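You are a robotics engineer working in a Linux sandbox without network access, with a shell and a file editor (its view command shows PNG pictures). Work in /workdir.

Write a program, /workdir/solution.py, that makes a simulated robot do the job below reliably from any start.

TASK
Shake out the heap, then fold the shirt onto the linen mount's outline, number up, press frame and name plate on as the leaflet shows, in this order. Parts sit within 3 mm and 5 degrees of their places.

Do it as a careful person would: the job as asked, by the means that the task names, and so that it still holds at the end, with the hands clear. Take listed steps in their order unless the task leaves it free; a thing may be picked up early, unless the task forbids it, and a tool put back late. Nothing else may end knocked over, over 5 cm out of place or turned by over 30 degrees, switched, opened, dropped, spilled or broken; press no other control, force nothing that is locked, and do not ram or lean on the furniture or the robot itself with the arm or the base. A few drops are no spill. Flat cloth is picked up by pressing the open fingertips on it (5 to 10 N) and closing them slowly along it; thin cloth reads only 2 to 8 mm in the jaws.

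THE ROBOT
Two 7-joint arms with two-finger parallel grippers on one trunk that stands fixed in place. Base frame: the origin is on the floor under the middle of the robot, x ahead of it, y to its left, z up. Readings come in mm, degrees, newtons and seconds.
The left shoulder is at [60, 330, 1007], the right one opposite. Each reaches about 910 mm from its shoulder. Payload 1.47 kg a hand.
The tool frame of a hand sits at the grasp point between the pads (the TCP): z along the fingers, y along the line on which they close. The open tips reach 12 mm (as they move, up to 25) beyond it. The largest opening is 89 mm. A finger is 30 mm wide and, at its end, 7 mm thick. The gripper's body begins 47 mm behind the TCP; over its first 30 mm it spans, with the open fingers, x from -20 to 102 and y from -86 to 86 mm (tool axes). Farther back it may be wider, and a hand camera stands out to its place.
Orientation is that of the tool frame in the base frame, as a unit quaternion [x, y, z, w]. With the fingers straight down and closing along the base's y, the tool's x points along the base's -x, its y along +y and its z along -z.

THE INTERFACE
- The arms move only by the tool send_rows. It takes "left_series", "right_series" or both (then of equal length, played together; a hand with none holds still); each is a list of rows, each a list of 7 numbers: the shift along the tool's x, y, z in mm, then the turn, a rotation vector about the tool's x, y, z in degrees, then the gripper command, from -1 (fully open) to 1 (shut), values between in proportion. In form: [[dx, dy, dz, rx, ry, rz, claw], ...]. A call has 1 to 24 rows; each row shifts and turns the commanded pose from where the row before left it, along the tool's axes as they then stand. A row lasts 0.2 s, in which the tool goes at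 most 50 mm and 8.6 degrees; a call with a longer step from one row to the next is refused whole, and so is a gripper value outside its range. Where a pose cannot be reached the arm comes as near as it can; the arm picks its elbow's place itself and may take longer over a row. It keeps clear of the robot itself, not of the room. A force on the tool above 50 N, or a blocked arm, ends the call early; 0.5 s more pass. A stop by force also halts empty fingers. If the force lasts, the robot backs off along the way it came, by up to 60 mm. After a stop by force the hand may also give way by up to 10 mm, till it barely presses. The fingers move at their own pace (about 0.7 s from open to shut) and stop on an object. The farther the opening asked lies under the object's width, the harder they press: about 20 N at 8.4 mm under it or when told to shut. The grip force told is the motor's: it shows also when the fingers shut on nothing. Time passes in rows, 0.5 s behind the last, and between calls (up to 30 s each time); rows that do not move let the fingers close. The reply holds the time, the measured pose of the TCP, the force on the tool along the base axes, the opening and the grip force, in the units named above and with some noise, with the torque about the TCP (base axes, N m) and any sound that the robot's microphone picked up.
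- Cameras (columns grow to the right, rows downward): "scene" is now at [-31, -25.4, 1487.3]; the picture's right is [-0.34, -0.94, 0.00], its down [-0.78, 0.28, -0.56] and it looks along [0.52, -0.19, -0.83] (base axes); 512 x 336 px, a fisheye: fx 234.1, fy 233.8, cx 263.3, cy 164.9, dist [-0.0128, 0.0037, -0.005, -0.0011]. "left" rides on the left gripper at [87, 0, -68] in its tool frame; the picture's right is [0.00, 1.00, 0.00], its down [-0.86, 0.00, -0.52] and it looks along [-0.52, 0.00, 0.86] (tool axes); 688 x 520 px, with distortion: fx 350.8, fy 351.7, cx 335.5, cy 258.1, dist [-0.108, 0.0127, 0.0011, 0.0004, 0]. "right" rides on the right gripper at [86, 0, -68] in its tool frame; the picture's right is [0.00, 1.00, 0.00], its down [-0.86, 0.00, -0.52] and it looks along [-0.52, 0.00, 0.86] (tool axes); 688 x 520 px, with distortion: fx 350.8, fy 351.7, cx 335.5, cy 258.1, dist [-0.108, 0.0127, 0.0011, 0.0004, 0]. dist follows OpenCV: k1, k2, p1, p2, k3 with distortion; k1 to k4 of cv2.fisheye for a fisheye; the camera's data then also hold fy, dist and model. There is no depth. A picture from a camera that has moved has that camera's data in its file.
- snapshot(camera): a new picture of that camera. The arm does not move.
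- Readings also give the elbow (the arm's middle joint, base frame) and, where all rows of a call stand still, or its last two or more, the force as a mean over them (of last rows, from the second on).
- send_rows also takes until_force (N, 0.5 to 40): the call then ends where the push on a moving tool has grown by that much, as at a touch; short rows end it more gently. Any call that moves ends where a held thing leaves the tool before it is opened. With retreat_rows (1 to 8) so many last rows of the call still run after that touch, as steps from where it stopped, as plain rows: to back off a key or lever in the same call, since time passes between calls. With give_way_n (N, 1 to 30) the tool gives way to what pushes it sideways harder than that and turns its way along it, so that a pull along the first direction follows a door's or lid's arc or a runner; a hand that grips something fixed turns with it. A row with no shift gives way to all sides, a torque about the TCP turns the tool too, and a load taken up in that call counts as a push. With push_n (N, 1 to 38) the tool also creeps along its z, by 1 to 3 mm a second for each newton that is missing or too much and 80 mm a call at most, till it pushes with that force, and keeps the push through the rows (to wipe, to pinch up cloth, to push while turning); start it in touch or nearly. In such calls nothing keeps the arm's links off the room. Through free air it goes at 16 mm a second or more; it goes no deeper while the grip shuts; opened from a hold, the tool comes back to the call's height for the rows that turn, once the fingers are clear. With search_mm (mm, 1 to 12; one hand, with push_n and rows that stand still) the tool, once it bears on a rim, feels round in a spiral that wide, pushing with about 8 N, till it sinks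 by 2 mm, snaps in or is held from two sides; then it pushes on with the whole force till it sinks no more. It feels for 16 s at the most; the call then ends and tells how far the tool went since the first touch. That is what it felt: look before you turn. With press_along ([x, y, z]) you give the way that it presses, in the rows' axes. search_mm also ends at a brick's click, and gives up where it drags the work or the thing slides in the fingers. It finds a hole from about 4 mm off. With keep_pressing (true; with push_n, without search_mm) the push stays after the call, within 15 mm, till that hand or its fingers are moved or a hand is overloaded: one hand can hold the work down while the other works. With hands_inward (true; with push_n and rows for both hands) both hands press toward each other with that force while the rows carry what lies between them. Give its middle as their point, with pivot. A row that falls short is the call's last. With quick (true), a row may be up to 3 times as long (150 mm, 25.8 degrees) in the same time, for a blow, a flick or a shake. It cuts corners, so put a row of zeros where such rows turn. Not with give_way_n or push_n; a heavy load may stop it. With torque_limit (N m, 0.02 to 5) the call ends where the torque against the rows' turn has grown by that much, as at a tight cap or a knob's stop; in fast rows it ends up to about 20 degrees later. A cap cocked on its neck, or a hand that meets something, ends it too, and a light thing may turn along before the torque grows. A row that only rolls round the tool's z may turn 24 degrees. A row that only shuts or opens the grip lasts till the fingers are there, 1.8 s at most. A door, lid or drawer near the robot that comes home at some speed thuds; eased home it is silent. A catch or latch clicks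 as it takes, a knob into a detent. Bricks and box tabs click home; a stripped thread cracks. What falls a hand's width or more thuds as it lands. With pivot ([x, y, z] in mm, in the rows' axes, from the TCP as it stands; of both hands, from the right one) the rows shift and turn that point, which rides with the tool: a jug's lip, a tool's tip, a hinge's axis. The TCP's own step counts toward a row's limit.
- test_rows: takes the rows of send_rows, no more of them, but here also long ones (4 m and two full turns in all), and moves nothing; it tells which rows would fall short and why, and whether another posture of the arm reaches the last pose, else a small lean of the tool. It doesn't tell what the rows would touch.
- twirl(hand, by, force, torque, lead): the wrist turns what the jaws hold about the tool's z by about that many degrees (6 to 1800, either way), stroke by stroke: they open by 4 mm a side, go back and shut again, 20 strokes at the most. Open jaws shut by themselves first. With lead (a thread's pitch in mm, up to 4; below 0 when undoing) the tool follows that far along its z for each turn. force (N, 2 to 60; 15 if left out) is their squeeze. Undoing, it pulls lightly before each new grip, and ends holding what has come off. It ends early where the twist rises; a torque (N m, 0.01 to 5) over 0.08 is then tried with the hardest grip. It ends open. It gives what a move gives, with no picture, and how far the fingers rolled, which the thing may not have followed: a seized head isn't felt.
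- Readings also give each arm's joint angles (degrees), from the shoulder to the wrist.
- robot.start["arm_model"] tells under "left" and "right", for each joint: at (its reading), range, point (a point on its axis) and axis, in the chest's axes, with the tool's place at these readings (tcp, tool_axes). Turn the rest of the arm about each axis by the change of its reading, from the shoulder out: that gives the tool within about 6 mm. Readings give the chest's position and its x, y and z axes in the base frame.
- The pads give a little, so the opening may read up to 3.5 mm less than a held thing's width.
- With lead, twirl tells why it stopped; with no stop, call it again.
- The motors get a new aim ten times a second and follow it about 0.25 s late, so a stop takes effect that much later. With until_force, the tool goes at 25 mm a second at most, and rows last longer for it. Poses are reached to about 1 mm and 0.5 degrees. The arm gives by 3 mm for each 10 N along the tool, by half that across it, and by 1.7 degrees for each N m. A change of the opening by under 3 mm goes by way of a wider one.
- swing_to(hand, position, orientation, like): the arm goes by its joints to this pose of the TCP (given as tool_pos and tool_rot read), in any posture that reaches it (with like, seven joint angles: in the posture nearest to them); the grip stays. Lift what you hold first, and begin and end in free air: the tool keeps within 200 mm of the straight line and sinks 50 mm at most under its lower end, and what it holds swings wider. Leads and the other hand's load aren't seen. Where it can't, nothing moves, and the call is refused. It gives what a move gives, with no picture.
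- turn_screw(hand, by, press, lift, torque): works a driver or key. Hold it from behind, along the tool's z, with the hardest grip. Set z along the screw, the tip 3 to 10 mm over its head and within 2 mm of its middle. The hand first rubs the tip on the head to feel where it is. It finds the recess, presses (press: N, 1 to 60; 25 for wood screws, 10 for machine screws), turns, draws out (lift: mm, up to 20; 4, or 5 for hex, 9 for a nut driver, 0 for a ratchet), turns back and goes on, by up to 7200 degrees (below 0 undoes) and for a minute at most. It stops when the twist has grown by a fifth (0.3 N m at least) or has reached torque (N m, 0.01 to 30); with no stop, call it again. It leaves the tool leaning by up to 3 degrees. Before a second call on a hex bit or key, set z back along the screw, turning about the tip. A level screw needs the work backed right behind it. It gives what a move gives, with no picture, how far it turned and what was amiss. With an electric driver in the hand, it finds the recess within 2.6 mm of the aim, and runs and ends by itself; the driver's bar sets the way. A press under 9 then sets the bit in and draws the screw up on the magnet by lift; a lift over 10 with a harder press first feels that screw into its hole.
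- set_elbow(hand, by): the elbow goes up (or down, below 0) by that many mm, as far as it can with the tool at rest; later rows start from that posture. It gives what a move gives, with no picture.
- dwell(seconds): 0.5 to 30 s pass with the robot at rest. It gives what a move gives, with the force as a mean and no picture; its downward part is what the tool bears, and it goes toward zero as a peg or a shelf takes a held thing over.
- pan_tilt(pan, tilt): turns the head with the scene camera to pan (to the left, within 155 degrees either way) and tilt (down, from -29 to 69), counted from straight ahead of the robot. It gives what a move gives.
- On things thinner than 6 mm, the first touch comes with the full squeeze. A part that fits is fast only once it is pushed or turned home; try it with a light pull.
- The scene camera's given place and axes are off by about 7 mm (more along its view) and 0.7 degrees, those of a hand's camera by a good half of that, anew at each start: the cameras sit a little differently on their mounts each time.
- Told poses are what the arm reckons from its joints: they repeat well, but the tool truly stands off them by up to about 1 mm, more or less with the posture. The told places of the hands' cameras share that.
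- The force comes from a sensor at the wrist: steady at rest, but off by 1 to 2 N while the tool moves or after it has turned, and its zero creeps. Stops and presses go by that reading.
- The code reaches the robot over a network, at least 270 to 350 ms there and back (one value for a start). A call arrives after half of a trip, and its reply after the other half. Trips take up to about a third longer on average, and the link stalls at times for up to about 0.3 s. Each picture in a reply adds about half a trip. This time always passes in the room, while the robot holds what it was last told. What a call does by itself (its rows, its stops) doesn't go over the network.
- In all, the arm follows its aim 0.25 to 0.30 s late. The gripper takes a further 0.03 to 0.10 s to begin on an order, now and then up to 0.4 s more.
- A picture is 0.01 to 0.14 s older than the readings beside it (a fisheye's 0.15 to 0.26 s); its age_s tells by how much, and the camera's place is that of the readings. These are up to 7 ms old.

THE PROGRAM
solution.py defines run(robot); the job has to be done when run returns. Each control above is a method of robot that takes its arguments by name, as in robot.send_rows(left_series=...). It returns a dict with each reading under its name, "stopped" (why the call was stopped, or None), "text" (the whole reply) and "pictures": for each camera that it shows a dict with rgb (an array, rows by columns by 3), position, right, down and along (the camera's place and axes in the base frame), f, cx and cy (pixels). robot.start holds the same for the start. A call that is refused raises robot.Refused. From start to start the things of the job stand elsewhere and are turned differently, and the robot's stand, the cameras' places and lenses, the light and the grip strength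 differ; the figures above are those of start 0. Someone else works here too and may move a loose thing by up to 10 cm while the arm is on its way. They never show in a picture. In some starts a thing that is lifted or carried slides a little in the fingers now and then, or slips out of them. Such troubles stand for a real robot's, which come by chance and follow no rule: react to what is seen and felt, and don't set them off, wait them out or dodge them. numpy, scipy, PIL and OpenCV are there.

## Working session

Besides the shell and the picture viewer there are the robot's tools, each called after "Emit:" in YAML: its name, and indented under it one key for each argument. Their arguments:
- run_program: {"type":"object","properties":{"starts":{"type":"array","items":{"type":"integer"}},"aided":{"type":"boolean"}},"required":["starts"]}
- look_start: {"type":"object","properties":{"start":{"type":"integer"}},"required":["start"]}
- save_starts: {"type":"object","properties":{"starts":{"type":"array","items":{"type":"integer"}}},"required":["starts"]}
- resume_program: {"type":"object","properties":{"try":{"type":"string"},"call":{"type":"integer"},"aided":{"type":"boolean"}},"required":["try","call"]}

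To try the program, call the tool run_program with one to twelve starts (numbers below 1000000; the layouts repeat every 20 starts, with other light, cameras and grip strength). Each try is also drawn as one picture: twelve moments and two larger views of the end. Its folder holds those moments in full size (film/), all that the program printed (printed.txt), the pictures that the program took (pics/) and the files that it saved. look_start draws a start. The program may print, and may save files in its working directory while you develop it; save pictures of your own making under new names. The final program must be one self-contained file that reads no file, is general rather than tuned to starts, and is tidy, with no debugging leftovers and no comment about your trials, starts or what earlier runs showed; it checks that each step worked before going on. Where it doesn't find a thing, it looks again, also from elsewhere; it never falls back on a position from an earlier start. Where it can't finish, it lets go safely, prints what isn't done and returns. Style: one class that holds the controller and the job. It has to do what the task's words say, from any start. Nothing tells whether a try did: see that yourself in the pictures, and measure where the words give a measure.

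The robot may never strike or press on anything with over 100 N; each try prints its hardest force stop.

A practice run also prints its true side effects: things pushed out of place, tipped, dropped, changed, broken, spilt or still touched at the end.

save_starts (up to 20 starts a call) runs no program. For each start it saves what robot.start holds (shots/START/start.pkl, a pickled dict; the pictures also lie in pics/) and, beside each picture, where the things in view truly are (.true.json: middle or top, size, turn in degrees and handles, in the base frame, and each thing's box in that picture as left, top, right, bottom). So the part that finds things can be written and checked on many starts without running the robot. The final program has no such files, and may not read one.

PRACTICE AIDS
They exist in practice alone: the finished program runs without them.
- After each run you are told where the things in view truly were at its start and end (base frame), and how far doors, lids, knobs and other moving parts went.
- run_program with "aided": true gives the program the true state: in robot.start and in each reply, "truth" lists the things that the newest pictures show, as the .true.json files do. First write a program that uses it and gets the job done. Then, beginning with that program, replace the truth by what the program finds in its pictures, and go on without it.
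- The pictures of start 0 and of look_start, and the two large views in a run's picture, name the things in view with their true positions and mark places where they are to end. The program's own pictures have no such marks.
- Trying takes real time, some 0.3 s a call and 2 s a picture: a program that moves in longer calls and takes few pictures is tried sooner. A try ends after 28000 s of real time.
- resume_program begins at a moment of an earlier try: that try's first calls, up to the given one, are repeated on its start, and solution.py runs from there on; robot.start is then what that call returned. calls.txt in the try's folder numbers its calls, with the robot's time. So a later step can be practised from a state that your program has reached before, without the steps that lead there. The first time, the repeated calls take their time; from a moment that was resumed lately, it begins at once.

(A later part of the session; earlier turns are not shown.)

```bash
cd /workdir; ls; ls src dev runs
```

```text
dev
pics
runs
shots
solution.py
src
start0
dev:
base.py
cam.py
e1.py
e2.py
e3.py
e4.py
e5.py
e6.py
e7.py
grid.py
kin.py
tv.py

runs:
002_start0
003_start0
003_start2
004_start0
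004_start1
004_start10
004_start2
004_start4
004_start9
005_start0
005_start1
005_start13
005_start16
005_start2
005_start5
005_start6
005_start9
006_start1
006_start16
006_start7
007_start11
007_start16
007_start36
007_start5
007_start7
007_start9
008_start11
008_start16
008_start36
008_start5
008_start7
008_start9
009_start16
010_start9
011_start16

src:
a_geometry.py
```

```bash
cd /workdir; cat src/a_geometry.py; cat dev/tv.py; cat dev/base.py
```

```text
"""Shakes out a shirt, folds it onto a linen mount, then presses on the frame and its name plate.

Lengths are in mm and angles in degrees, in the robot's base frame.
"""
import re

import cv2
import numpy as np
from scipy import ndimage
from scipy.optimize import least_squares
from scipy.spatial.transform import Rotation

HANDS = ("left", "right")
SIDE = {"left": 1, "right": -1}
OTHER = {"left": "right", "right": "left"}
X, Y, Z = np.eye(3)

# The robot
SHOULDER = {h: np.array([60.0, 330.0 * SIDE[h], 1007.0]) for h in HANDS}
WRIST = 250.0                   # from the TCP back to the wrist
EASY_REACH = (275.0, 700.0)     # shoulder to wrist, neither cramped nor stretched
TIP = 24.5                      # the fingertips beyond the TCP, up to half open
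CAMERA = np.array([87.0, 0.0, -68.0])

# The things: sizes as (along x, along y), heights above the table
OUTLINE = (226.0, 186.0)
PAD = (312.0, 272.0)
FRAME = (292.0, 252.0)
RAIL = 18.0
LINEN_TOP = 27.0
FRAME_HEIGHT = 72.0
BOARD_TOP = 11.0
SEAT = 20.0
PLATE = (16.0, 66.0)
PLATE_TOP = 23.0
HEM = 305.0
LENGTH = 405.0


def turn(degrees):
    """The rotation about the vertical."""
    return Rotation.from_euler("z", degrees, degrees=True).as_matrix()


def fingers_down(heading, lean=0.0):
    """Tool axes with the camera's side toward heading; a positive lean moves the wrist to that side."""
    return Rotation.from_euler("ZY", [heading, lean], degrees=True).as_matrix() @ np.diag([1.0, -1.0, -1.0])


def at(xy, z):
    return np.array([xy[0], xy[1], z], float)


def unit(v):
    return np.asarray(v, float) / max(np.linalg.norm(v), 1e-9)


def heading_of(v):
    return float(np.degrees(np.arctan2(v[1], v[0])))


def wrapped(degrees, period=360.0):
    return (degrees + period / 2) % period - period / 2


def placed(pose, points):
    """Points of a thing's own plane on the table, for its pose (x, y, yaw)."""
    return np.asarray(points, float) @ turn(pose[2])[:2, :2].T + pose[:2]


def local(pose, points):
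    """The inverse of placed."""
    return (np.asarray(points, float) - pose[:2]) @ turn(pose[2])[:2, :2]


def corrected(view, offset):
    """A picture whose camera is shifted and turned, in its own axes, by offset."""
    axes = view["told_axes"]
    return dict(view, place=view["told_place"] + offset[:3] @ axes,
                axes=Rotation.from_rotvec(offset[3:], degrees=True).as_matrix() @ axes)


def project(view, points):
    """The pixels of points in space."""
    c = (np.asarray(points, float) - view["place"]) @ view["axes"].T
    x, y = np.moveaxis(c[..., :2] / np.maximum(c[..., 2:], 1.0), -1, 0)
    r2, d = x * x + y * y, view["dist"]
    if view["model"] == "fisheye":
        r = np.sqrt(r2) + 1e-9
        t = np.arctan(r)
        k = t * np.polyval([d[3], d[2], d[1], d[0], 1], t * t) / r
        u, v = x * k, y * k
    else:
        k = np.where(r2 < 4, np.polyval([d[4], d[1], d[0], 1], r2), 10.0)
        u = x * k + 2 * d[2] * x * y + d[3] * (r2 + 2 * x * x)
        v = y * k + 2 * d[3] * x * y + d[2] * (r2 + 2 * y * y)
    return np.stack([u * view["f"] + view["cx"], v * view["fy"] + view["cy"]], -1)


def sample(view, xy, z):
    """The colours that a picture shows at points of a level plane; NaN where it does not see them."""
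    points = np.concatenate([xy, np.full(xy.shape[:-1] + (1,), z)], -1)
    pixels = np.clip(project(view, points), -1e4, 1e4).astype(np.float32)
    return cv2.remap(view["rgb"], pixels.reshape(len(xy), -1, 2), None, cv2.INTER_LINEAR,
                     borderValue=(np.nan,) * 3).reshape(points.shape)


def grid(low, high, step):
    """Points of the table as an array [along x, along y, 2]."""
    return np.stack(np.meshgrid(*(np.arange(a, b, step) for a, b in zip(low, high)), indexing="ij"), -1)


def darkness(rgb):
    return -np.log(rgb[..., 1] + 8)


def warmth(rgb):
    return np.log((rgb[..., 0] + 8) / (rgb[..., 1] + 8))


def blueness(rgb):
    return (rgb[..., 2] - rgb[..., 0]) / (rgb[..., 2] + rgb[..., 0] + 10)


def find_band(view, z, feature, size, width, low, high, step=4.0, yaws=range(-30, 31, 3)):
    """Pose and contrast of the rectangle whose border shows most of feature against its surroundings."""
    points = grid(low, high, step)
    image = feature(sample(view, points, z))
    image = np.nan_to_num(np.clip(image - np.nanmedian(image), -0.7, 0.7)).astype(np.float32)
    reach = np.ceil((np.hypot(*size) / 2 + 2 * width) / step) * step
    offsets = grid((-reach, -reach), (reach + 1, reach + 1), step)
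    best = (None, -np.inf)
    for yaw in yaws:
        q = local(np.array([0, 0, yaw]), offsets)
        beyond = np.abs(q) - np.array(size) / 2
        depth, across = beyond.max(-1), beyond.argmax(-1)
        sides = []
        for axis in (0, 1):
            for sign in (-1, 1):
                side = (across == axis) & (q[..., axis] * sign > 0)
                inner, outer = side & (depth <= 0) & (depth > -width), side & (depth > 0) & (depth < width)
                kernel = inner / inner.sum() - outer / outer.sum()
                sides.append(cv2.filter2D(image, -1, kernel.astype(np.float32), borderType=cv2.BORDER_CONSTANT))
        score = (np.mean(sides, 0) + np.min(sides, 0)) / 2
        where = np.unravel_index(score.argmax(), score.shape)
        if score[where] > best[1]:
            best = (np.array([*points[where], yaw], float), float(score[where]))
    return best


def edge_marks(view, pose, z, size, response, reach, pieces=4):
    """Finds a rectangle's sides near their expected places.

    response turns colour profiles, running outward across a side, into the likelihood of the edge.
    Each mark is a ray in the camera's axes, with the axis and sign of its side.
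    """
    marks = []
    across = np.arange(-reach - 4, reach + 4.1, 0.25)
    for axis in (0, 1):
        span = size[1 - axis] * 0.8
        along = (np.arange(pieces * 24) + 0.5) / (pieces * 24) * span - span / 2
        for sign in (-1, 1):
            q = np.zeros((len(along), len(across), 2))
            q[..., axis], q[..., 1 - axis] = sign * (size[axis] / 2 + across), along[:, None]
            profiles = sample(view, placed(pose, q), z).reshape(pieces, 24, -1, 3).mean(1)
            for profile, middle in zip(profiles, q.reshape(pieces, 24, -1, 2).mean(1)):
                if np.isfinite(profile).all():
                    k = 16 + response(profile)[16:-16].argmax()
                    ray = view["axes"] @ (at(placed(pose, middle[k]), z) - view["place"])
                    marks.append([*ray, axis, sign])
    return np.array(marks).reshape(-1, 5)


def dark_line(profile):
    return ndimage.gaussian_filter1d(-darkness(profile), 4, order=2)


def dark_to_light(profile):
    return ndimage.gaussian_filter1d(profile[:, 1], 4, order=1)


def mark_errors(view, marks, pose, z, size):
    """How far each mark lies outside its side of the rectangle."""
    rays = marks[:, :3] @ view["axes"]
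    hits = view["place"][:2] + rays[:, :2] * ((z - view["place"][2]) / rays[:, 2:])
    axis = marks[:, 3].astype(int)
    return local(pose, hits)[np.arange(len(marks)), axis] * marks[:, 4] - np.array(size)[axis] / 2


def fit_rectangle(views, pose, z, size, response, offset, free_camera=False):
    """Refines a rectangle's pose, and if asked the camera's offset too; also tells the share of marks that agree."""
    values = np.array([*pose, 0.0, *offset], float)
    free = 10 if free_camera else 4
    prior = np.array([1e4, 1e4, 1e4, 0.5, 4, 4, 4, 0.4, 0.4, 0.4])[:free]

    def errors(changed, found):
        v = np.concatenate([changed, values[free:]])
        return np.concatenate([mark_errors(corrected(view, v[4:]), marks, v[:3], z, size) - v[3]
                               for view, marks in zip(views, found)])

    for reach in (12, 6, 3):
        found = [edge_marks(corrected(view, values[4:]), values[:3], z, size, response, reach) for view in views]
        if sum(map(len, found)) < 8:
            return values[:3], offset, 0.0
        values[:free] = least_squares(lambda v: np.concatenate([errors(v, found), 0.3 * v / prior]),
                                      values[:free], loss="cauchy", f_scale=reach / 6).x
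    agree = np.abs(errors(values[:free], found)) < 1.2
    return values[:3], values[4:], agree.sum() / (16 * len(views))
import sys, pickle, glob, json, time
exec(open('/workdir/src/a_geometry.py').read())
def mkview(pic, offset=np.zeros(6)):
    u,_,v=np.linalg.svd(np.array([pic["right"],pic["down"],pic["along"]],float))
    return corrected(dict(pic, rgb=np.asarray(pic["rgb"],np.float32), told_place=np.array(pic["position"],float), told_axes=u@v), offset)
def ld(f):
    d=pickle.load(open(f,'rb')); return mkview(d['pic']), d.get('state')
def tr(st,name):
    for t in st.get('truth') or []:
        if t['name']==name: return t
import numpy as np, cv2, pickle, time, os, re
from scipy.spatial.transform import Rotation as Rot

HANDS = ("left", "right")
SIDE = {"left": 1, "right": -1}
OTHER = {"left": "right", "right": "left"}
DOWN = np.diag([-1.0, 1.0, -1.0])
TABLE = 740.0
X, Y, Z = np.eye(3)

def rot(axis, deg):
    return Rot.from_euler(axis, deg, degrees=True).as_matrix()

def down(yaw=0.0, lean=0.0, toward=0.0):
    """fingers down, turned by yaw, then leaning so that they point toward that heading"""
    a = np.radians(toward)
    return Rot.from_rotvec(np.array([np.sin(a), -np.cos(a), 0]) * lean, degrees=True).as_matrix() @ rot("z", yaw) @ DOWN

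def inward(h, lean=0.0, turn=0.0):
    return rot("z", turn) @ down(90 * SIDE[h], lean, -90 * SIDE[h])

def outward(h, lean=0.0, toward=-90.0, yaw=270.0):
    """mirrored for the right hand; toward -90 is inward, 0 is ahead"""
    return down(yaw * SIDE[h], lean, toward * SIDE[h])

def quat(R): return [float(v) for v in Rot.from_matrix(R).as_quat()]

def claw_for(gap):
    return float(np.clip(1 - 2 * gap / 89.0, -1, 1))

class Base:
    def __init__(self, robot):
        self.robot = robot
        self.last = robot.start
        self.gap = {h: (0.0 if robot.start[h + "_finger_force"] > 5 else robot.start[h + "_finger_gap"]) for h in HANDS}
        self.aim = {h: (self.pos(h), self.ori(h)) for h in HANDS}
        self.t0 = time.time()
        self.k = 0
        m = re.search(r"start(\d+)", os.getcwd())
        self.sid = int(m.group(1)) if m else -1
        self.logf = open("log.txt", "a")
    def pos(self, h): return np.array(self.last[h + "_tool_pos"], float)
    def ori(self, h): return Rot.from_quat(self.last[h + "_tool_rot"]).as_matrix()
    def say(self, *a):
        print(*a, file=self.logf, flush=True)
    def call(self, name, **kw):
        r = getattr(self.robot, name)(**kw)
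        self.k += 1
        if "left_tool_pos" in r: self.last = r
        return r
    def truth(self, name="blue team shirt"):
        for t in self.last.get("truth") or []:
            if t["name"] == name: return t
    def tell(self, *names):
        for n in names:
            t = self.truth(n)
            self.say("   true", n, t and (t["centre"], t["yaw"], t["tilt"], t["foot_top_z"]))
    def corners(self):
        t = self.truth()
        return np.array(t["own_corners"] + [t["neck"]])
    def log(self, tag="", hands=HANDS):
        r = self.last
        s = f"#{self.k} {tag} t={r['clock']} real={time.time()-self.t0:.0f} stop={r['stopped']}"
        for h in hands:
            e = self.pos(h) - self.aim[h][0]
            s += f"\n     {h[0]} {np.round(self.pos(h)).astype(int).tolist()} e{np.round(e,1).tolist()} F{r[h+'_force']} g{r[h+'_finger_gap']}/{r[h+'_finger_force']:.0f} q{np.round(r[h+'_joint angles']).astype(int).tolist()} el{np.round(r[h+'_elbow']).astype(int).tolist()}"
        extra = [l for l in r["text"].split("\n") if not re.match(r"(clock|left_|right_|chest|head|left joints|right joints)", l)]
        if extra: s += "\n     " + " | ".join(extra)
        self.say(s)
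    def snap(self, cam, name=None):
        r = self.call("snapshot", camera=cam)
        pic = r["pictures"][cam]
        if name:
            name = f"p{self.k:03d}_{name}_{cam[0]}"
            pickle.dump({"pic": pic, "state": {k: v for k, v in r.items() if k not in ("pictures",)}}, open(name + ".pkl", "wb"))
            cv2.imwrite(name + ".png", np.asarray(pic["rgb"])[:, :, ::-1])
            t = self.truth()
            self.say("   pic", name, t and (np.array(t["own_corners"] + [t["neck"]]).astype(int).tolist(), t["lies_open"], {k: v for k, v in t.items() if k not in ("name","centre","corners","own_corners","neck","lies_open","box")}))
        return pic
    def go(self, *legs, step=48.0, turn=8.3, tag=None, **kw):
        """legs: dicts {hand: (p, R, gap), "rows": n}; None keeps a value"""
        hands = [h for h in HANDS if any(h in leg for leg in legs)]
        series = {h: [] for h in hands}
        for leg in legs:
            n, lines = leg.get("rows", 1), {}
            for h in hands:
                p, R = self.aim[h]
                q, Q, g = (tuple(leg.get(h, ())) + (None,) * 3)[:3]
                q = p if q is None else np.array(q, float)
                rv = np.zeros(3) if Q is None else Rot.from_matrix(R.T @ Q).as_rotvec(degrees=True)
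                n = max(n, int(np.ceil(np.linalg.norm(q - p) / leg.get("step", step) - 1e-6)), int(np.ceil(np.linalg.norm(rv) / leg.get("turn", turn) - 1e-6)))
                lines[h] = (q - p, rv, self.gap[h] if g is None else g)
            for h, (d, rv, g) in lines.items():
                p, R = self.aim[h]
                for k in range(n):
                    gk = self.gap[h] + (g - self.gap[h]) * (k + 1) / n if leg.get("ramp") else g
                    series[h].append([*map(float, R.T @ d / n), *map(float, rv / n), claw_for(gk)])
                    R = R @ Rot.from_rotvec(rv / n, degrees=True).as_matrix()
                self.aim[h], self.gap[h] = (p + d, R), g
        total = len(series[hands[0]])
        for i in range(0, total, 24):
            part = {h + "_series": s[i:i + 24] for h, s in series.items()}
            a = np.array(sum(part.values(), []))
            quick = np.linalg.norm(a[:, :3], axis=1).max() > 49.9 or np.linalg.norm(a[:, 3:6], axis=1).max() > 8.55
            r = self.call("send_rows", **part, **({"quick": True} if quick else {}), **kw)
            if r["stopped"]: break
        if tag: self.log(tag, hands)
        m = re.search(r"short by ([0-9.]+) mm", r["text"])
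        if m and float(m.group(1)) > 25 and r["clock"]: 
            self.log("ABORT", hands); raise SystemExit
        for h in hands:
            p, R = self.aim[h]
            if r["stopped"] or kw or np.linalg.norm(p - self.pos(h)) > 4 or Rot.from_matrix(R.T @ self.ori(h)).magnitude() > 0.035:
                self.aim[h] = (self.pos(h), self.ori(h))
        return r
    def swing(self, h, p, R, like=None):
        r = self.call("swing_to", hand=h, position=[float(v) for v in p], orientation=quat(R), **({"like": like} if like else {}))
        self.aim[h] = (np.array(p, float), R)
        self.log("swing", [h])
FAST = dict(step=100.0, turn=20.0)
```

```bash
cd /workdir; cat dev/e4.py; cat dev/e7.py; cat dev/kin.py; cat dev/cam.py; cat dev/grid.py
```

```text
PARK = {h: ([400, 330 * SIDE[h], 1150], outward(h)) for h in HANDS}
class E(Base):
    def pinch(self, pts, gap=60, z=TABLE, push=6, rows=5, pre=()):
        self.go(*pre, {h: ([*p[:2], z + 90], R, gap) for h, (p, R) in pts.items()} | FAST, {h: ([*p[:2], z + 29], R) for h, (p, R) in pts.items()}, tag="over")
        self.go({h: () for h in pts} | dict(rows=2), {h: (None, None, 0) for h in pts} | dict(rows=rows, ramp=True), dict(rows=1), push_n=push, tag="pinch")
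    def shake_legs(self, P, d, times=2):
        legs = []
        for k in range(times):
            legs += [{h: (P[h] + d,) for h in P} | dict(step=149), {h: (P[h],) for h in P} | dict(step=149)]
        return legs
    def stretch(self, force=3, most=60):
        self.go({h: (self.aim[h][0] + SIDE[h] * Y * most,) for h in HANDS} | dict(step=10), until_force=force, tag="stretch")
        self.say("span", self.pos("left") - self.pos("right"))
    def hang(self, h, y0, pre=()):
        o = OTHER[h]; s = SIDE[h]
        p = np.array([420, y0 - s * 30, 1360.0]); p[1] = s * max(s * p[1], -110)
        self.go(*pre, {h: (p, outward(h, 45, -60)), o: ([400, y0 - s * 400, 1050], outward(o), 60), "step": 80, "turn": 15}, *self.shake_legs({h: p}, -Z * 130), dict(rows=2), tag="hang")
        self.snap("scene", "hang"); self.snap(o, "hang")
        c = self.corners(); L = p[2] - c[:4, 2].min()
        self.say("length", L, np.argmin(c[:4, 2]))
        self.go({h: ([420, y0 - s * 60, TABLE + L + 10], outward(h, 35, -60)), "step": 70}, {h: ([420, y0 + s * 140, TABLE + L - 150], outward(h, 20))}, tag="tail")
        self.snap("scene", "tail"); self.snap(o, "tail")
        c = self.corners(); k = np.argmin(c[:4, 1] * s + c[:4, 2])
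        self.pinch({o: (c[k] + Y * s * 18, outward(o))})
        return L
    def spread(self, d, y0, z=1170, x=400):
        P = {h: np.array([x, y0 + SIDE[h] * d / 2, z]) for h in HANDS}
        low = min(HANDS, key=lambda h: self.aim[h][0][2])
        self.go({low: (self.aim[low][0] + Z * 120,), "step": 60}, {h: (P[h], outward(h, 20)) for h in HANDS} | dict(step=70), tag="spread")
        return P

def run(robot):
    b = E(robot)
    for h in HANDS: b.swing(h, *PARK[h], like=[10, -20, 0, 110, 0, 90, 95])
    b.call("pan_tilt", pan=-8, tilt=52)
    b.snap("scene", "start")
    c = b.corners(); cen = np.array(b.truth()["centre"]); y0 = b.truth("linen mount")["centre"][1] - 350
    v = b.sid % 3
    if v == 0:
        h = "right"
        s = c[2:4][np.argmin(c[2:4, 1])]
        d = cen - s; d[2] = 0; d /= np.linalg.norm(d)
        b.pinch({h: (s + d * 12, outward(h))})
    elif v == 1:
        h = "left"
        b.go({h: ([*cen[:2], 900], outward(h), 40)} | FAST, {h: ([*cen[:2], 815],)}, {h: (None, None, 0), "rows": 3}, tag="top")
    else:
        h = "right"
        b.pinch({h: (cen + [-20, -60, 0], outward(h))}, z=TABLE + 10, push=3)
    pre = [{h: (b.aim[h][0] + Z * 200,), "step": 70}]
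    for k in range(3):
        L = b.hang(h, y0, pre)
        o = OTHER[h]
        if L > 480: break
        pre = [{o: (b.aim[o][0] + Z * 150,), "step": 60}, {h: (None, None, 60), "rows": 2}, {h: (b.aim[h][0] + Y * SIDE[h] * 80 + Z * 30,), "step": 90}]
        h = o
    P = b.spread(L - 70, y0)
    b.stretch()
    b.snap("scene", "diag")
    P = {h: b.aim[h][0] for h in HANDS}
    b.go(*b.shake_legs(P, Z * 120), dict(rows=2), tag="shake")
    b.snap("scene", "diag")
    c = b.corners()
    near = {h: int(np.argmin(np.linalg.norm(c[:4] - P[h], axis=1))) for h in HANDS}
    b.say("held", near)
    a = min(HANDS, key=lambda h: near[h]); o = OTHER[a]
    D = 5 - near[o]; drop = P[a][2] - c[D, 2]
    b.go({h: ([330, P[h][1], TABLE + drop + 15],) for h in HANDS}, {h: ([550, P[h][1], TABLE + drop - 170],) for h in HANDS}, tag="lay")
    b.snap("scene", "dtail")
    b.go({a: (None, None, 60), "rows": 2}, {a: (b.aim[a][0] + [0, SIDE[a] * 60, 80],)}, tag="open")
    b.snap("scene", "dtail"); b.snap(a, "dtail")
    c = b.corners()
    b.pinch({a: (c[D] + [15, 0, 0], outward(a, yaw=200))})
    P = b.spread(430, y0, z=1230)
    b.stretch()
    b.snap("scene", "sleeves")
    P = {h: b.aim[h][0] - SIDE[h] * Y * 5 for h in HANDS}
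    b.go(*b.shake_legs(P, Z * 120), dict(rows=2), tag="shake")
    b.snap("scene", "sleeves")
    b.go({h: ([260, P[h][1], 1150],) for h in HANDS}, {h: ([680, P[h][1], 780], outward(h, 25, -30)) for h in HANDS}, tag="lay")
    b.go({h: (None, None, 45) for h in HANDS} | dict(rows=2), {h: (b.aim[h][0] + [0, SIDE[h] * 20, 70],) for h in HANDS}, PARK | FAST, tag="open")
    b.snap("scene", "laid")
    b.go({"left": ([480, y0 + 180, 1180], outward("left", 10, 90))} | FAST, tag="top")
    b.snap("left", "laid")
PARK = {h: ([400, 330 * SIDE[h], 1150], outward(h)) for h in HANDS}
FR, NP = "glazed box frame", "name plate"
def run(robot):
    b = Base(robot)
    for h in HANDS: b.swing(h, *PARK[h], like=[10, -20, 0, 110, 0, 90, 95])
    b.call("pan_tilt", pan=-8, tilt=52)
    b.snap("scene", "start")
    def pose(n):
        t = b.truth(n); return np.array(t["centre"]) * [1, 1, 0], rot("z", t["yaw"] + 90)
    off, poff = {16: ((0, 1.5), (0, 0)), 9: ((1.5, 0), (1.5, 0)), 11: ((0, 3), (0, 1.5)), 7: ((3, 0), (0, 3)), 5: ((0, 0), (3, 0)), 36: ((4, 4), (2, 2))}[b.sid]
    fc, Rf = pose(FR); mc, _ = pose("linen mount"); nc, Rn = pose(NP)
    b.go({h: ([400, 330 * SIDE[h] - 60, 1100], down(180)) for h in HANDS} | FAST, tag="mid")
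    if fc[1] < -380:
        h = "right"; g = fc + Rf @ [0, 117, 0]; R = Rf @ down(180); d = np.array([95.0, 0, 0]) * 0 + Y * 60
        b.go({h: (g + Z * 930, R, 45)} | FAST, {h: (g + Z * 857,)}, {h: (g + Z * 837,), "step": 10}, {h: (None, None, 0)}, dict(rows=3), tag="grip1")
        b.go({h: (g + Z * 843,), "step": 3}, {h: (g + Z * 843 + d,), "step": 15}, dict(rows=2), tag="slide"); b.tell(FR, "box frame board", NP)
        b.go({h: (g + Z * 837,), "step": 3}, {h: (None, None, 45), "rows": 3}, {h: (g + d + Z * 950,)}, PARK | FAST)
        b.snap("scene", "slid"); b.tell(FR, "box frame board", NP)
        fc, Rf = pose(FR)
        # second leg: left hand on the near wall, right hand on the right wall
        G = {"left": (np.array([-137, 100, 841.5]), outward("left", 30)), "right": (np.array([115, -117, 837.0]), down(180))}
        def at(c, R, dz=0, gap=None): return {h: (c + R @ G[h][0] + Z * dz, R @ G[h][1], gap) for h in HANDS}
        b.go({"right": ([420, -400, 1100], down(180)), "left": ([400, 50, 1100], outward("left", 30))} | FAST, at(fc, Rf, 70, 45) | FAST, at(fc, Rf, 20), at(fc, Rf) | dict(step=10), at(fc, Rf, gap=0), dict(rows=3), tag="grip2")
        c2 = np.array([430, -250, 0.0])
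        b.go(at(fc, Rf, 10) | dict(step=5), at(fc, Rf, 105) | dict(step=20), at(c2, np.eye(3), 105) | dict(step=25), dict(rows=2), tag="carry2"); b.snap("scene", "carry"); b.tell(FR)
        b.go(at(fc, Rf, 105) | dict(step=25), at(fc + Y * 50, Rf, 10) | dict(step=20), at(fc + Y * 50, Rf, 0) | dict(step=4), at(fc + Y * 50, Rf, 0, 45), dict(rows=2), at(fc + Y * 50, Rf, 70), tag="down2")
        b.go({"left": ([400, 50, 1050], down(180)), "right": ([400, -400, 1050], down(180))} | FAST)
        b.snap("scene", "slid"); b.tell(FR, "box frame board", NP)
        fc, Rf = pose(FR)
    G = {h: (np.array([0, 117 * SIDE[h], 837.0]), down(180)) for h in HANDS}
    def at(c, R, dz=0, gap=None): return {h: (c + R @ G[h][0] + Z * dz, R @ G[h][1], gap) for h in HANDS}
    tgt = mc + [*off, 0]; I = np.eye(3)
    if fc[1] < -400: G["left"] = (np.array([-90, 117, 837.0]), down(180)); G["right"] = (np.array([90, -117, 837.0]), down(180))
    b.go(at(fc + Y * 50, Rf, 70, 45) | FAST, at(fc, Rf, 25), at(fc, Rf) | dict(step=10), at(fc, Rf, gap=0), dict(rows=3), tag="grip")
    b.go(at(fc, Rf, 10) | dict(step=5), at(fc + Y * 30, Rf, 40) | dict(step=20), at(fc + Y * 70, Rf, 110) | dict(step=25), at(tgt, I, 110) | dict(step=35), at(tgt, I, 25) | dict(step=20), dict(rows=3), tag="over"); b.tell(FR)
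    b.go(at(tgt, I, 0) | dict(step=2), until_force=6, tag="touch"); b.tell(FR)
    snap = "snap" in b.last["text"]
    for f in (10, 20):
        if snap: break
        b.go({h: () for h in HANDS} | dict(rows=5), push_n=f, tag=f"push{f}"); b.tell(FR); snap = "snap" in b.last["text"]
    if not snap:
        b.go({h: (b.aim[h][0] + Z * 3,) for h in HANDS}, tag="ease")
        dz = b.aim["left"][0][2] - 837
        b.go(at(mc, I, dz) | dict(step=1), tag="centre"); b.go(at(mc, I, 0) | dict(step=2), until_force=6, tag="touch"); b.tell(FR)
    b.go({h: (None, None, 45) for h in HANDS}, dict(rows=2), {h: (b.aim[h][0] + Z * 80,) for h in HANDS}, {h: ([400, 330 * SIDE[h], 1100], down(180)) for h in HANDS} | FAST, tag="open")
    b.snap("scene", "pressed"); b.tell(FR, NP)
    nc, Rn = pose(NP); fc, Rf = pose(FR)
    h = "left" if mc[1] > 300 else "right"
    Rg = outward(h, 30, -90, 90); Rn = Rn @ Rg
    b.go({OTHER[h]: ([450, 400 * SIDE[OTHER[h]], 1150],), h: ([380, nc[1], 980], Rn, 36)} | FAST, {h: (nc + Z * 850, Rn, 36)} | FAST, tag="plate"); b.snap(h, "plate")
    b.go({h: (nc + Z * 800,)}, {h: (nc + Z * 784,), "step": 8}, {h: (None, None, 0)}, dict(rows=4), tag="grip"); b.snap(h, "grip")
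    b.go({h: (nc + Z * 800,), "step": 8}, {h: (nc + Z * 900,)}, tag="lift"); b.snap(h, "lifted"); b.tell(NP)
    seat = fc + Rf @ [-137, 0, 0] + [*poff, 0]; top = 832
    b.go({h: ([380, (nc[1] + seat[1]) / 2 if h == "left" else -250, 930],)}, {h: (seat + Z * 930, Rf @ Rg)}, {h: (seat + Z * (top + 45),)}, tag="overseat")
    b.snap(h, "seat"); b.tell(NP)
    b.go({h: (seat + Z * (top + 35),), "step": 5})
    b.go({h: (), "rows": 3}, push_n=12, search_mm=5, press_along=[float(v) for v in b.aim[h][1].T @ -Z], tag="search"); b.tell(NP)
    b.snap(h, "in")
    b.go({h: (None, None, 30)}, dict(rows=2), {h: (b.aim[h][0] + Z * 15,)}, {h: (None, None, 0), "rows": 3}, tag="open"); b.snap(h, "in"); b.tell(NP)
    b.go({h: (b.aim[h][0] - Z * 20,), "step": 2}, until_force=15, tag="press"); b.tell(NP)
    b.go({h: (b.aim[h][0] + Z * 60, None, 60)}); b.snap(h, "end"); b.tell(NP, FR)
import numpy as np, pickle
from scipy.spatial.transform import Rotation as Rot
class Kin:
    def __init__(self, start, h):
        m = start["arm_model"][h]
        self.c = np.array(start["chest position"]); A = np.array(start["chest axes"]).T
        self.at = np.array(m["at"]); self.rng = np.array(m["range"])
        self.pt = np.array(m["point"]) @ A.T + self.c; self.ax = np.array(m["axis"]) @ A.T
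        self.ax /= np.linalg.norm(self.ax, axis=1)[:, None]
        self.tcp = A @ m["tcp"] + self.c; self.R = A @ np.array(m["tool_axes"]).T
    def fk(self, q, full=False):
        Rs = Rot.from_rotvec(self.ax * np.radians(q - self.at)[:, None]).as_matrix()
        R, t = np.eye(3), np.zeros(3); P, A = [], []
        for i in range(7):
            P.append(R @ self.pt[i] + t); A.append(R @ self.ax[i])
            t = t + R @ (self.pt[i] - Rs[i] @ self.pt[i]); R = R @ Rs[i]
        p, Q = R @ self.tcp + t, R @ self.R
        return (p, Q, np.array(P), np.array(A)) if full else (p, Q)
    def ik(self, p, Q, q0, iters=60, rest=None):
        q = np.array(q0, float)
        for k in range(iters):
            a, B, P, A = self.fk(q, True)
            e = np.r_[(p - a) / 300, Rot.from_matrix(Q @ B.T).as_rotvec()]
            if np.abs(e).max() < 1e-3 and k > 3: break
            J = np.vstack([np.cross(A, a - P).T / 300, A.T])
            Ji = J.T @ np.linalg.inv(J @ J.T + 2e-3 * np.eye(6))
            dq = Ji @ e
            if rest is not None and k < iters - 15:
                dq += (np.eye(7) - Ji @ J) @ np.radians(rest - q) * 0.1
            dq *= min(1, 0.3 / max(np.abs(dq).max(), 1e-9))
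            q = np.clip(q + np.degrees(dq), self.rng[:, 0] + 1, self.rng[:, 1] - 1)
        a, B = self.fk(q)
        return q, np.linalg.norm(p - a), np.degrees(Rot.from_matrix(Q @ B.T).magnitude())
import numpy as np, cv2, pickle, glob
class View:
    def __init__(s, pic):
        s.rgb = np.asarray(pic["rgb"]); s.p = np.array(pic["position"], float)
        A = np.array([pic["right"], pic["down"], pic["along"]], float)
        u, _, v = np.linalg.svd(A); s.A = u @ v
        s.K = np.array([[pic["f"], 0, pic["cx"]], [0, pic["fy"], pic["cy"]], [0, 0, 1.0]])
        s.d = np.array(pic["dist"], float); s.fish = pic["model"] == "fisheye"
    def project(s, P):
        c = (np.asarray(P, float) - s.p) @ s.A.T
        z = np.maximum(c[..., 2], 1e-6); x, y = c[..., 0] / z, c[..., 1] / z
        r2 = x * x + y * y; d = s.d
        if s.fish:
            r = np.sqrt(r2) + 1e-12; t = np.arctan(r); t2 = t * t
            k = t * (1 + t2 * (d[0] + t2 * (d[1] + t2 * (d[2] + t2 * d[3])))) / r
            u, v = x * k, y * k
        else:
            k = 1 + r2 * (d[0] + r2 * (d[1] + r2 * d[4]))
            u = x * k + 2 * d[2] * x * y + d[3] * (r2 + 2 * x * x); v = y * k + d[2] * (r2 + 2 * y * y) + 2 * d[3] * x * y
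        return np.stack([u * s.K[0, 0] + s.K[0, 2], v * s.K[1, 1] + s.K[1, 2]], -1)
    def top(s, x1, y1, nx, ny, z, res=1.0, img=None):
        xs, ys = np.meshgrid(x1 - np.arange(int(nx / res)) * res, y1 - np.arange(int(ny / res)) * res, indexing="ij")
        m = np.clip(s.project(np.stack([xs, ys, np.full_like(xs, z)], -1)), -1e4, 1e4).astype(np.float32)
        return cv2.remap(s.rgb if img is None else img, m[..., 0], m[..., 1], cv2.INTER_CUBIC)
def load(pat):
    d = pickle.load(open(sorted(glob.glob(pat))[-1], "rb")); return View(d["pic"]), d.get("state")
def shirt(st):
    for t in st.get("truth") or []:
        if t["name"] == "blue team shirt": return np.array(t["own_corners"] + [t["neck"]])
import sys, cv2, numpy as np, glob, os
# usage: grid.py out cols scale files...
out, cols, sc = sys.argv[1], int(sys.argv[2]), float(sys.argv[3])
ims=[]
for f in sys.argv[4:]:
    flip = f.endswith('@')
    f=f.rstrip('@')
    im=cv2.imread(f)
    if im is None: continue
    if flip: im=im[::-1,::-1].copy()
    im=cv2.resize(im,None,fx=sc,fy=sc,interpolation=cv2.INTER_AREA if sc<1 else cv2.INTER_CUBIC)
    p=f.split('/')
    cv2.putText(im,(p[-2][:14]+'/' if len(p)>1 else '')+p[-1][:-4],(3,13),0,0.42,(0,255,255),1,cv2.LINE_AA)
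    ims.append(im)
H=max(i.shape[0] for i in ims);W=max(i.shape[1] for i in ims)
rows=-(-len(ims)//cols)
g=np.zeros((rows*H,cols*W,3),np.uint8)
for k,i in enumerate(ims):
    g[k//cols*H:k//cols*H+i.shape[0],k%cols*W:k%cols*W+i.shape[1]]=i
cv2.imwrite(out,g)
```

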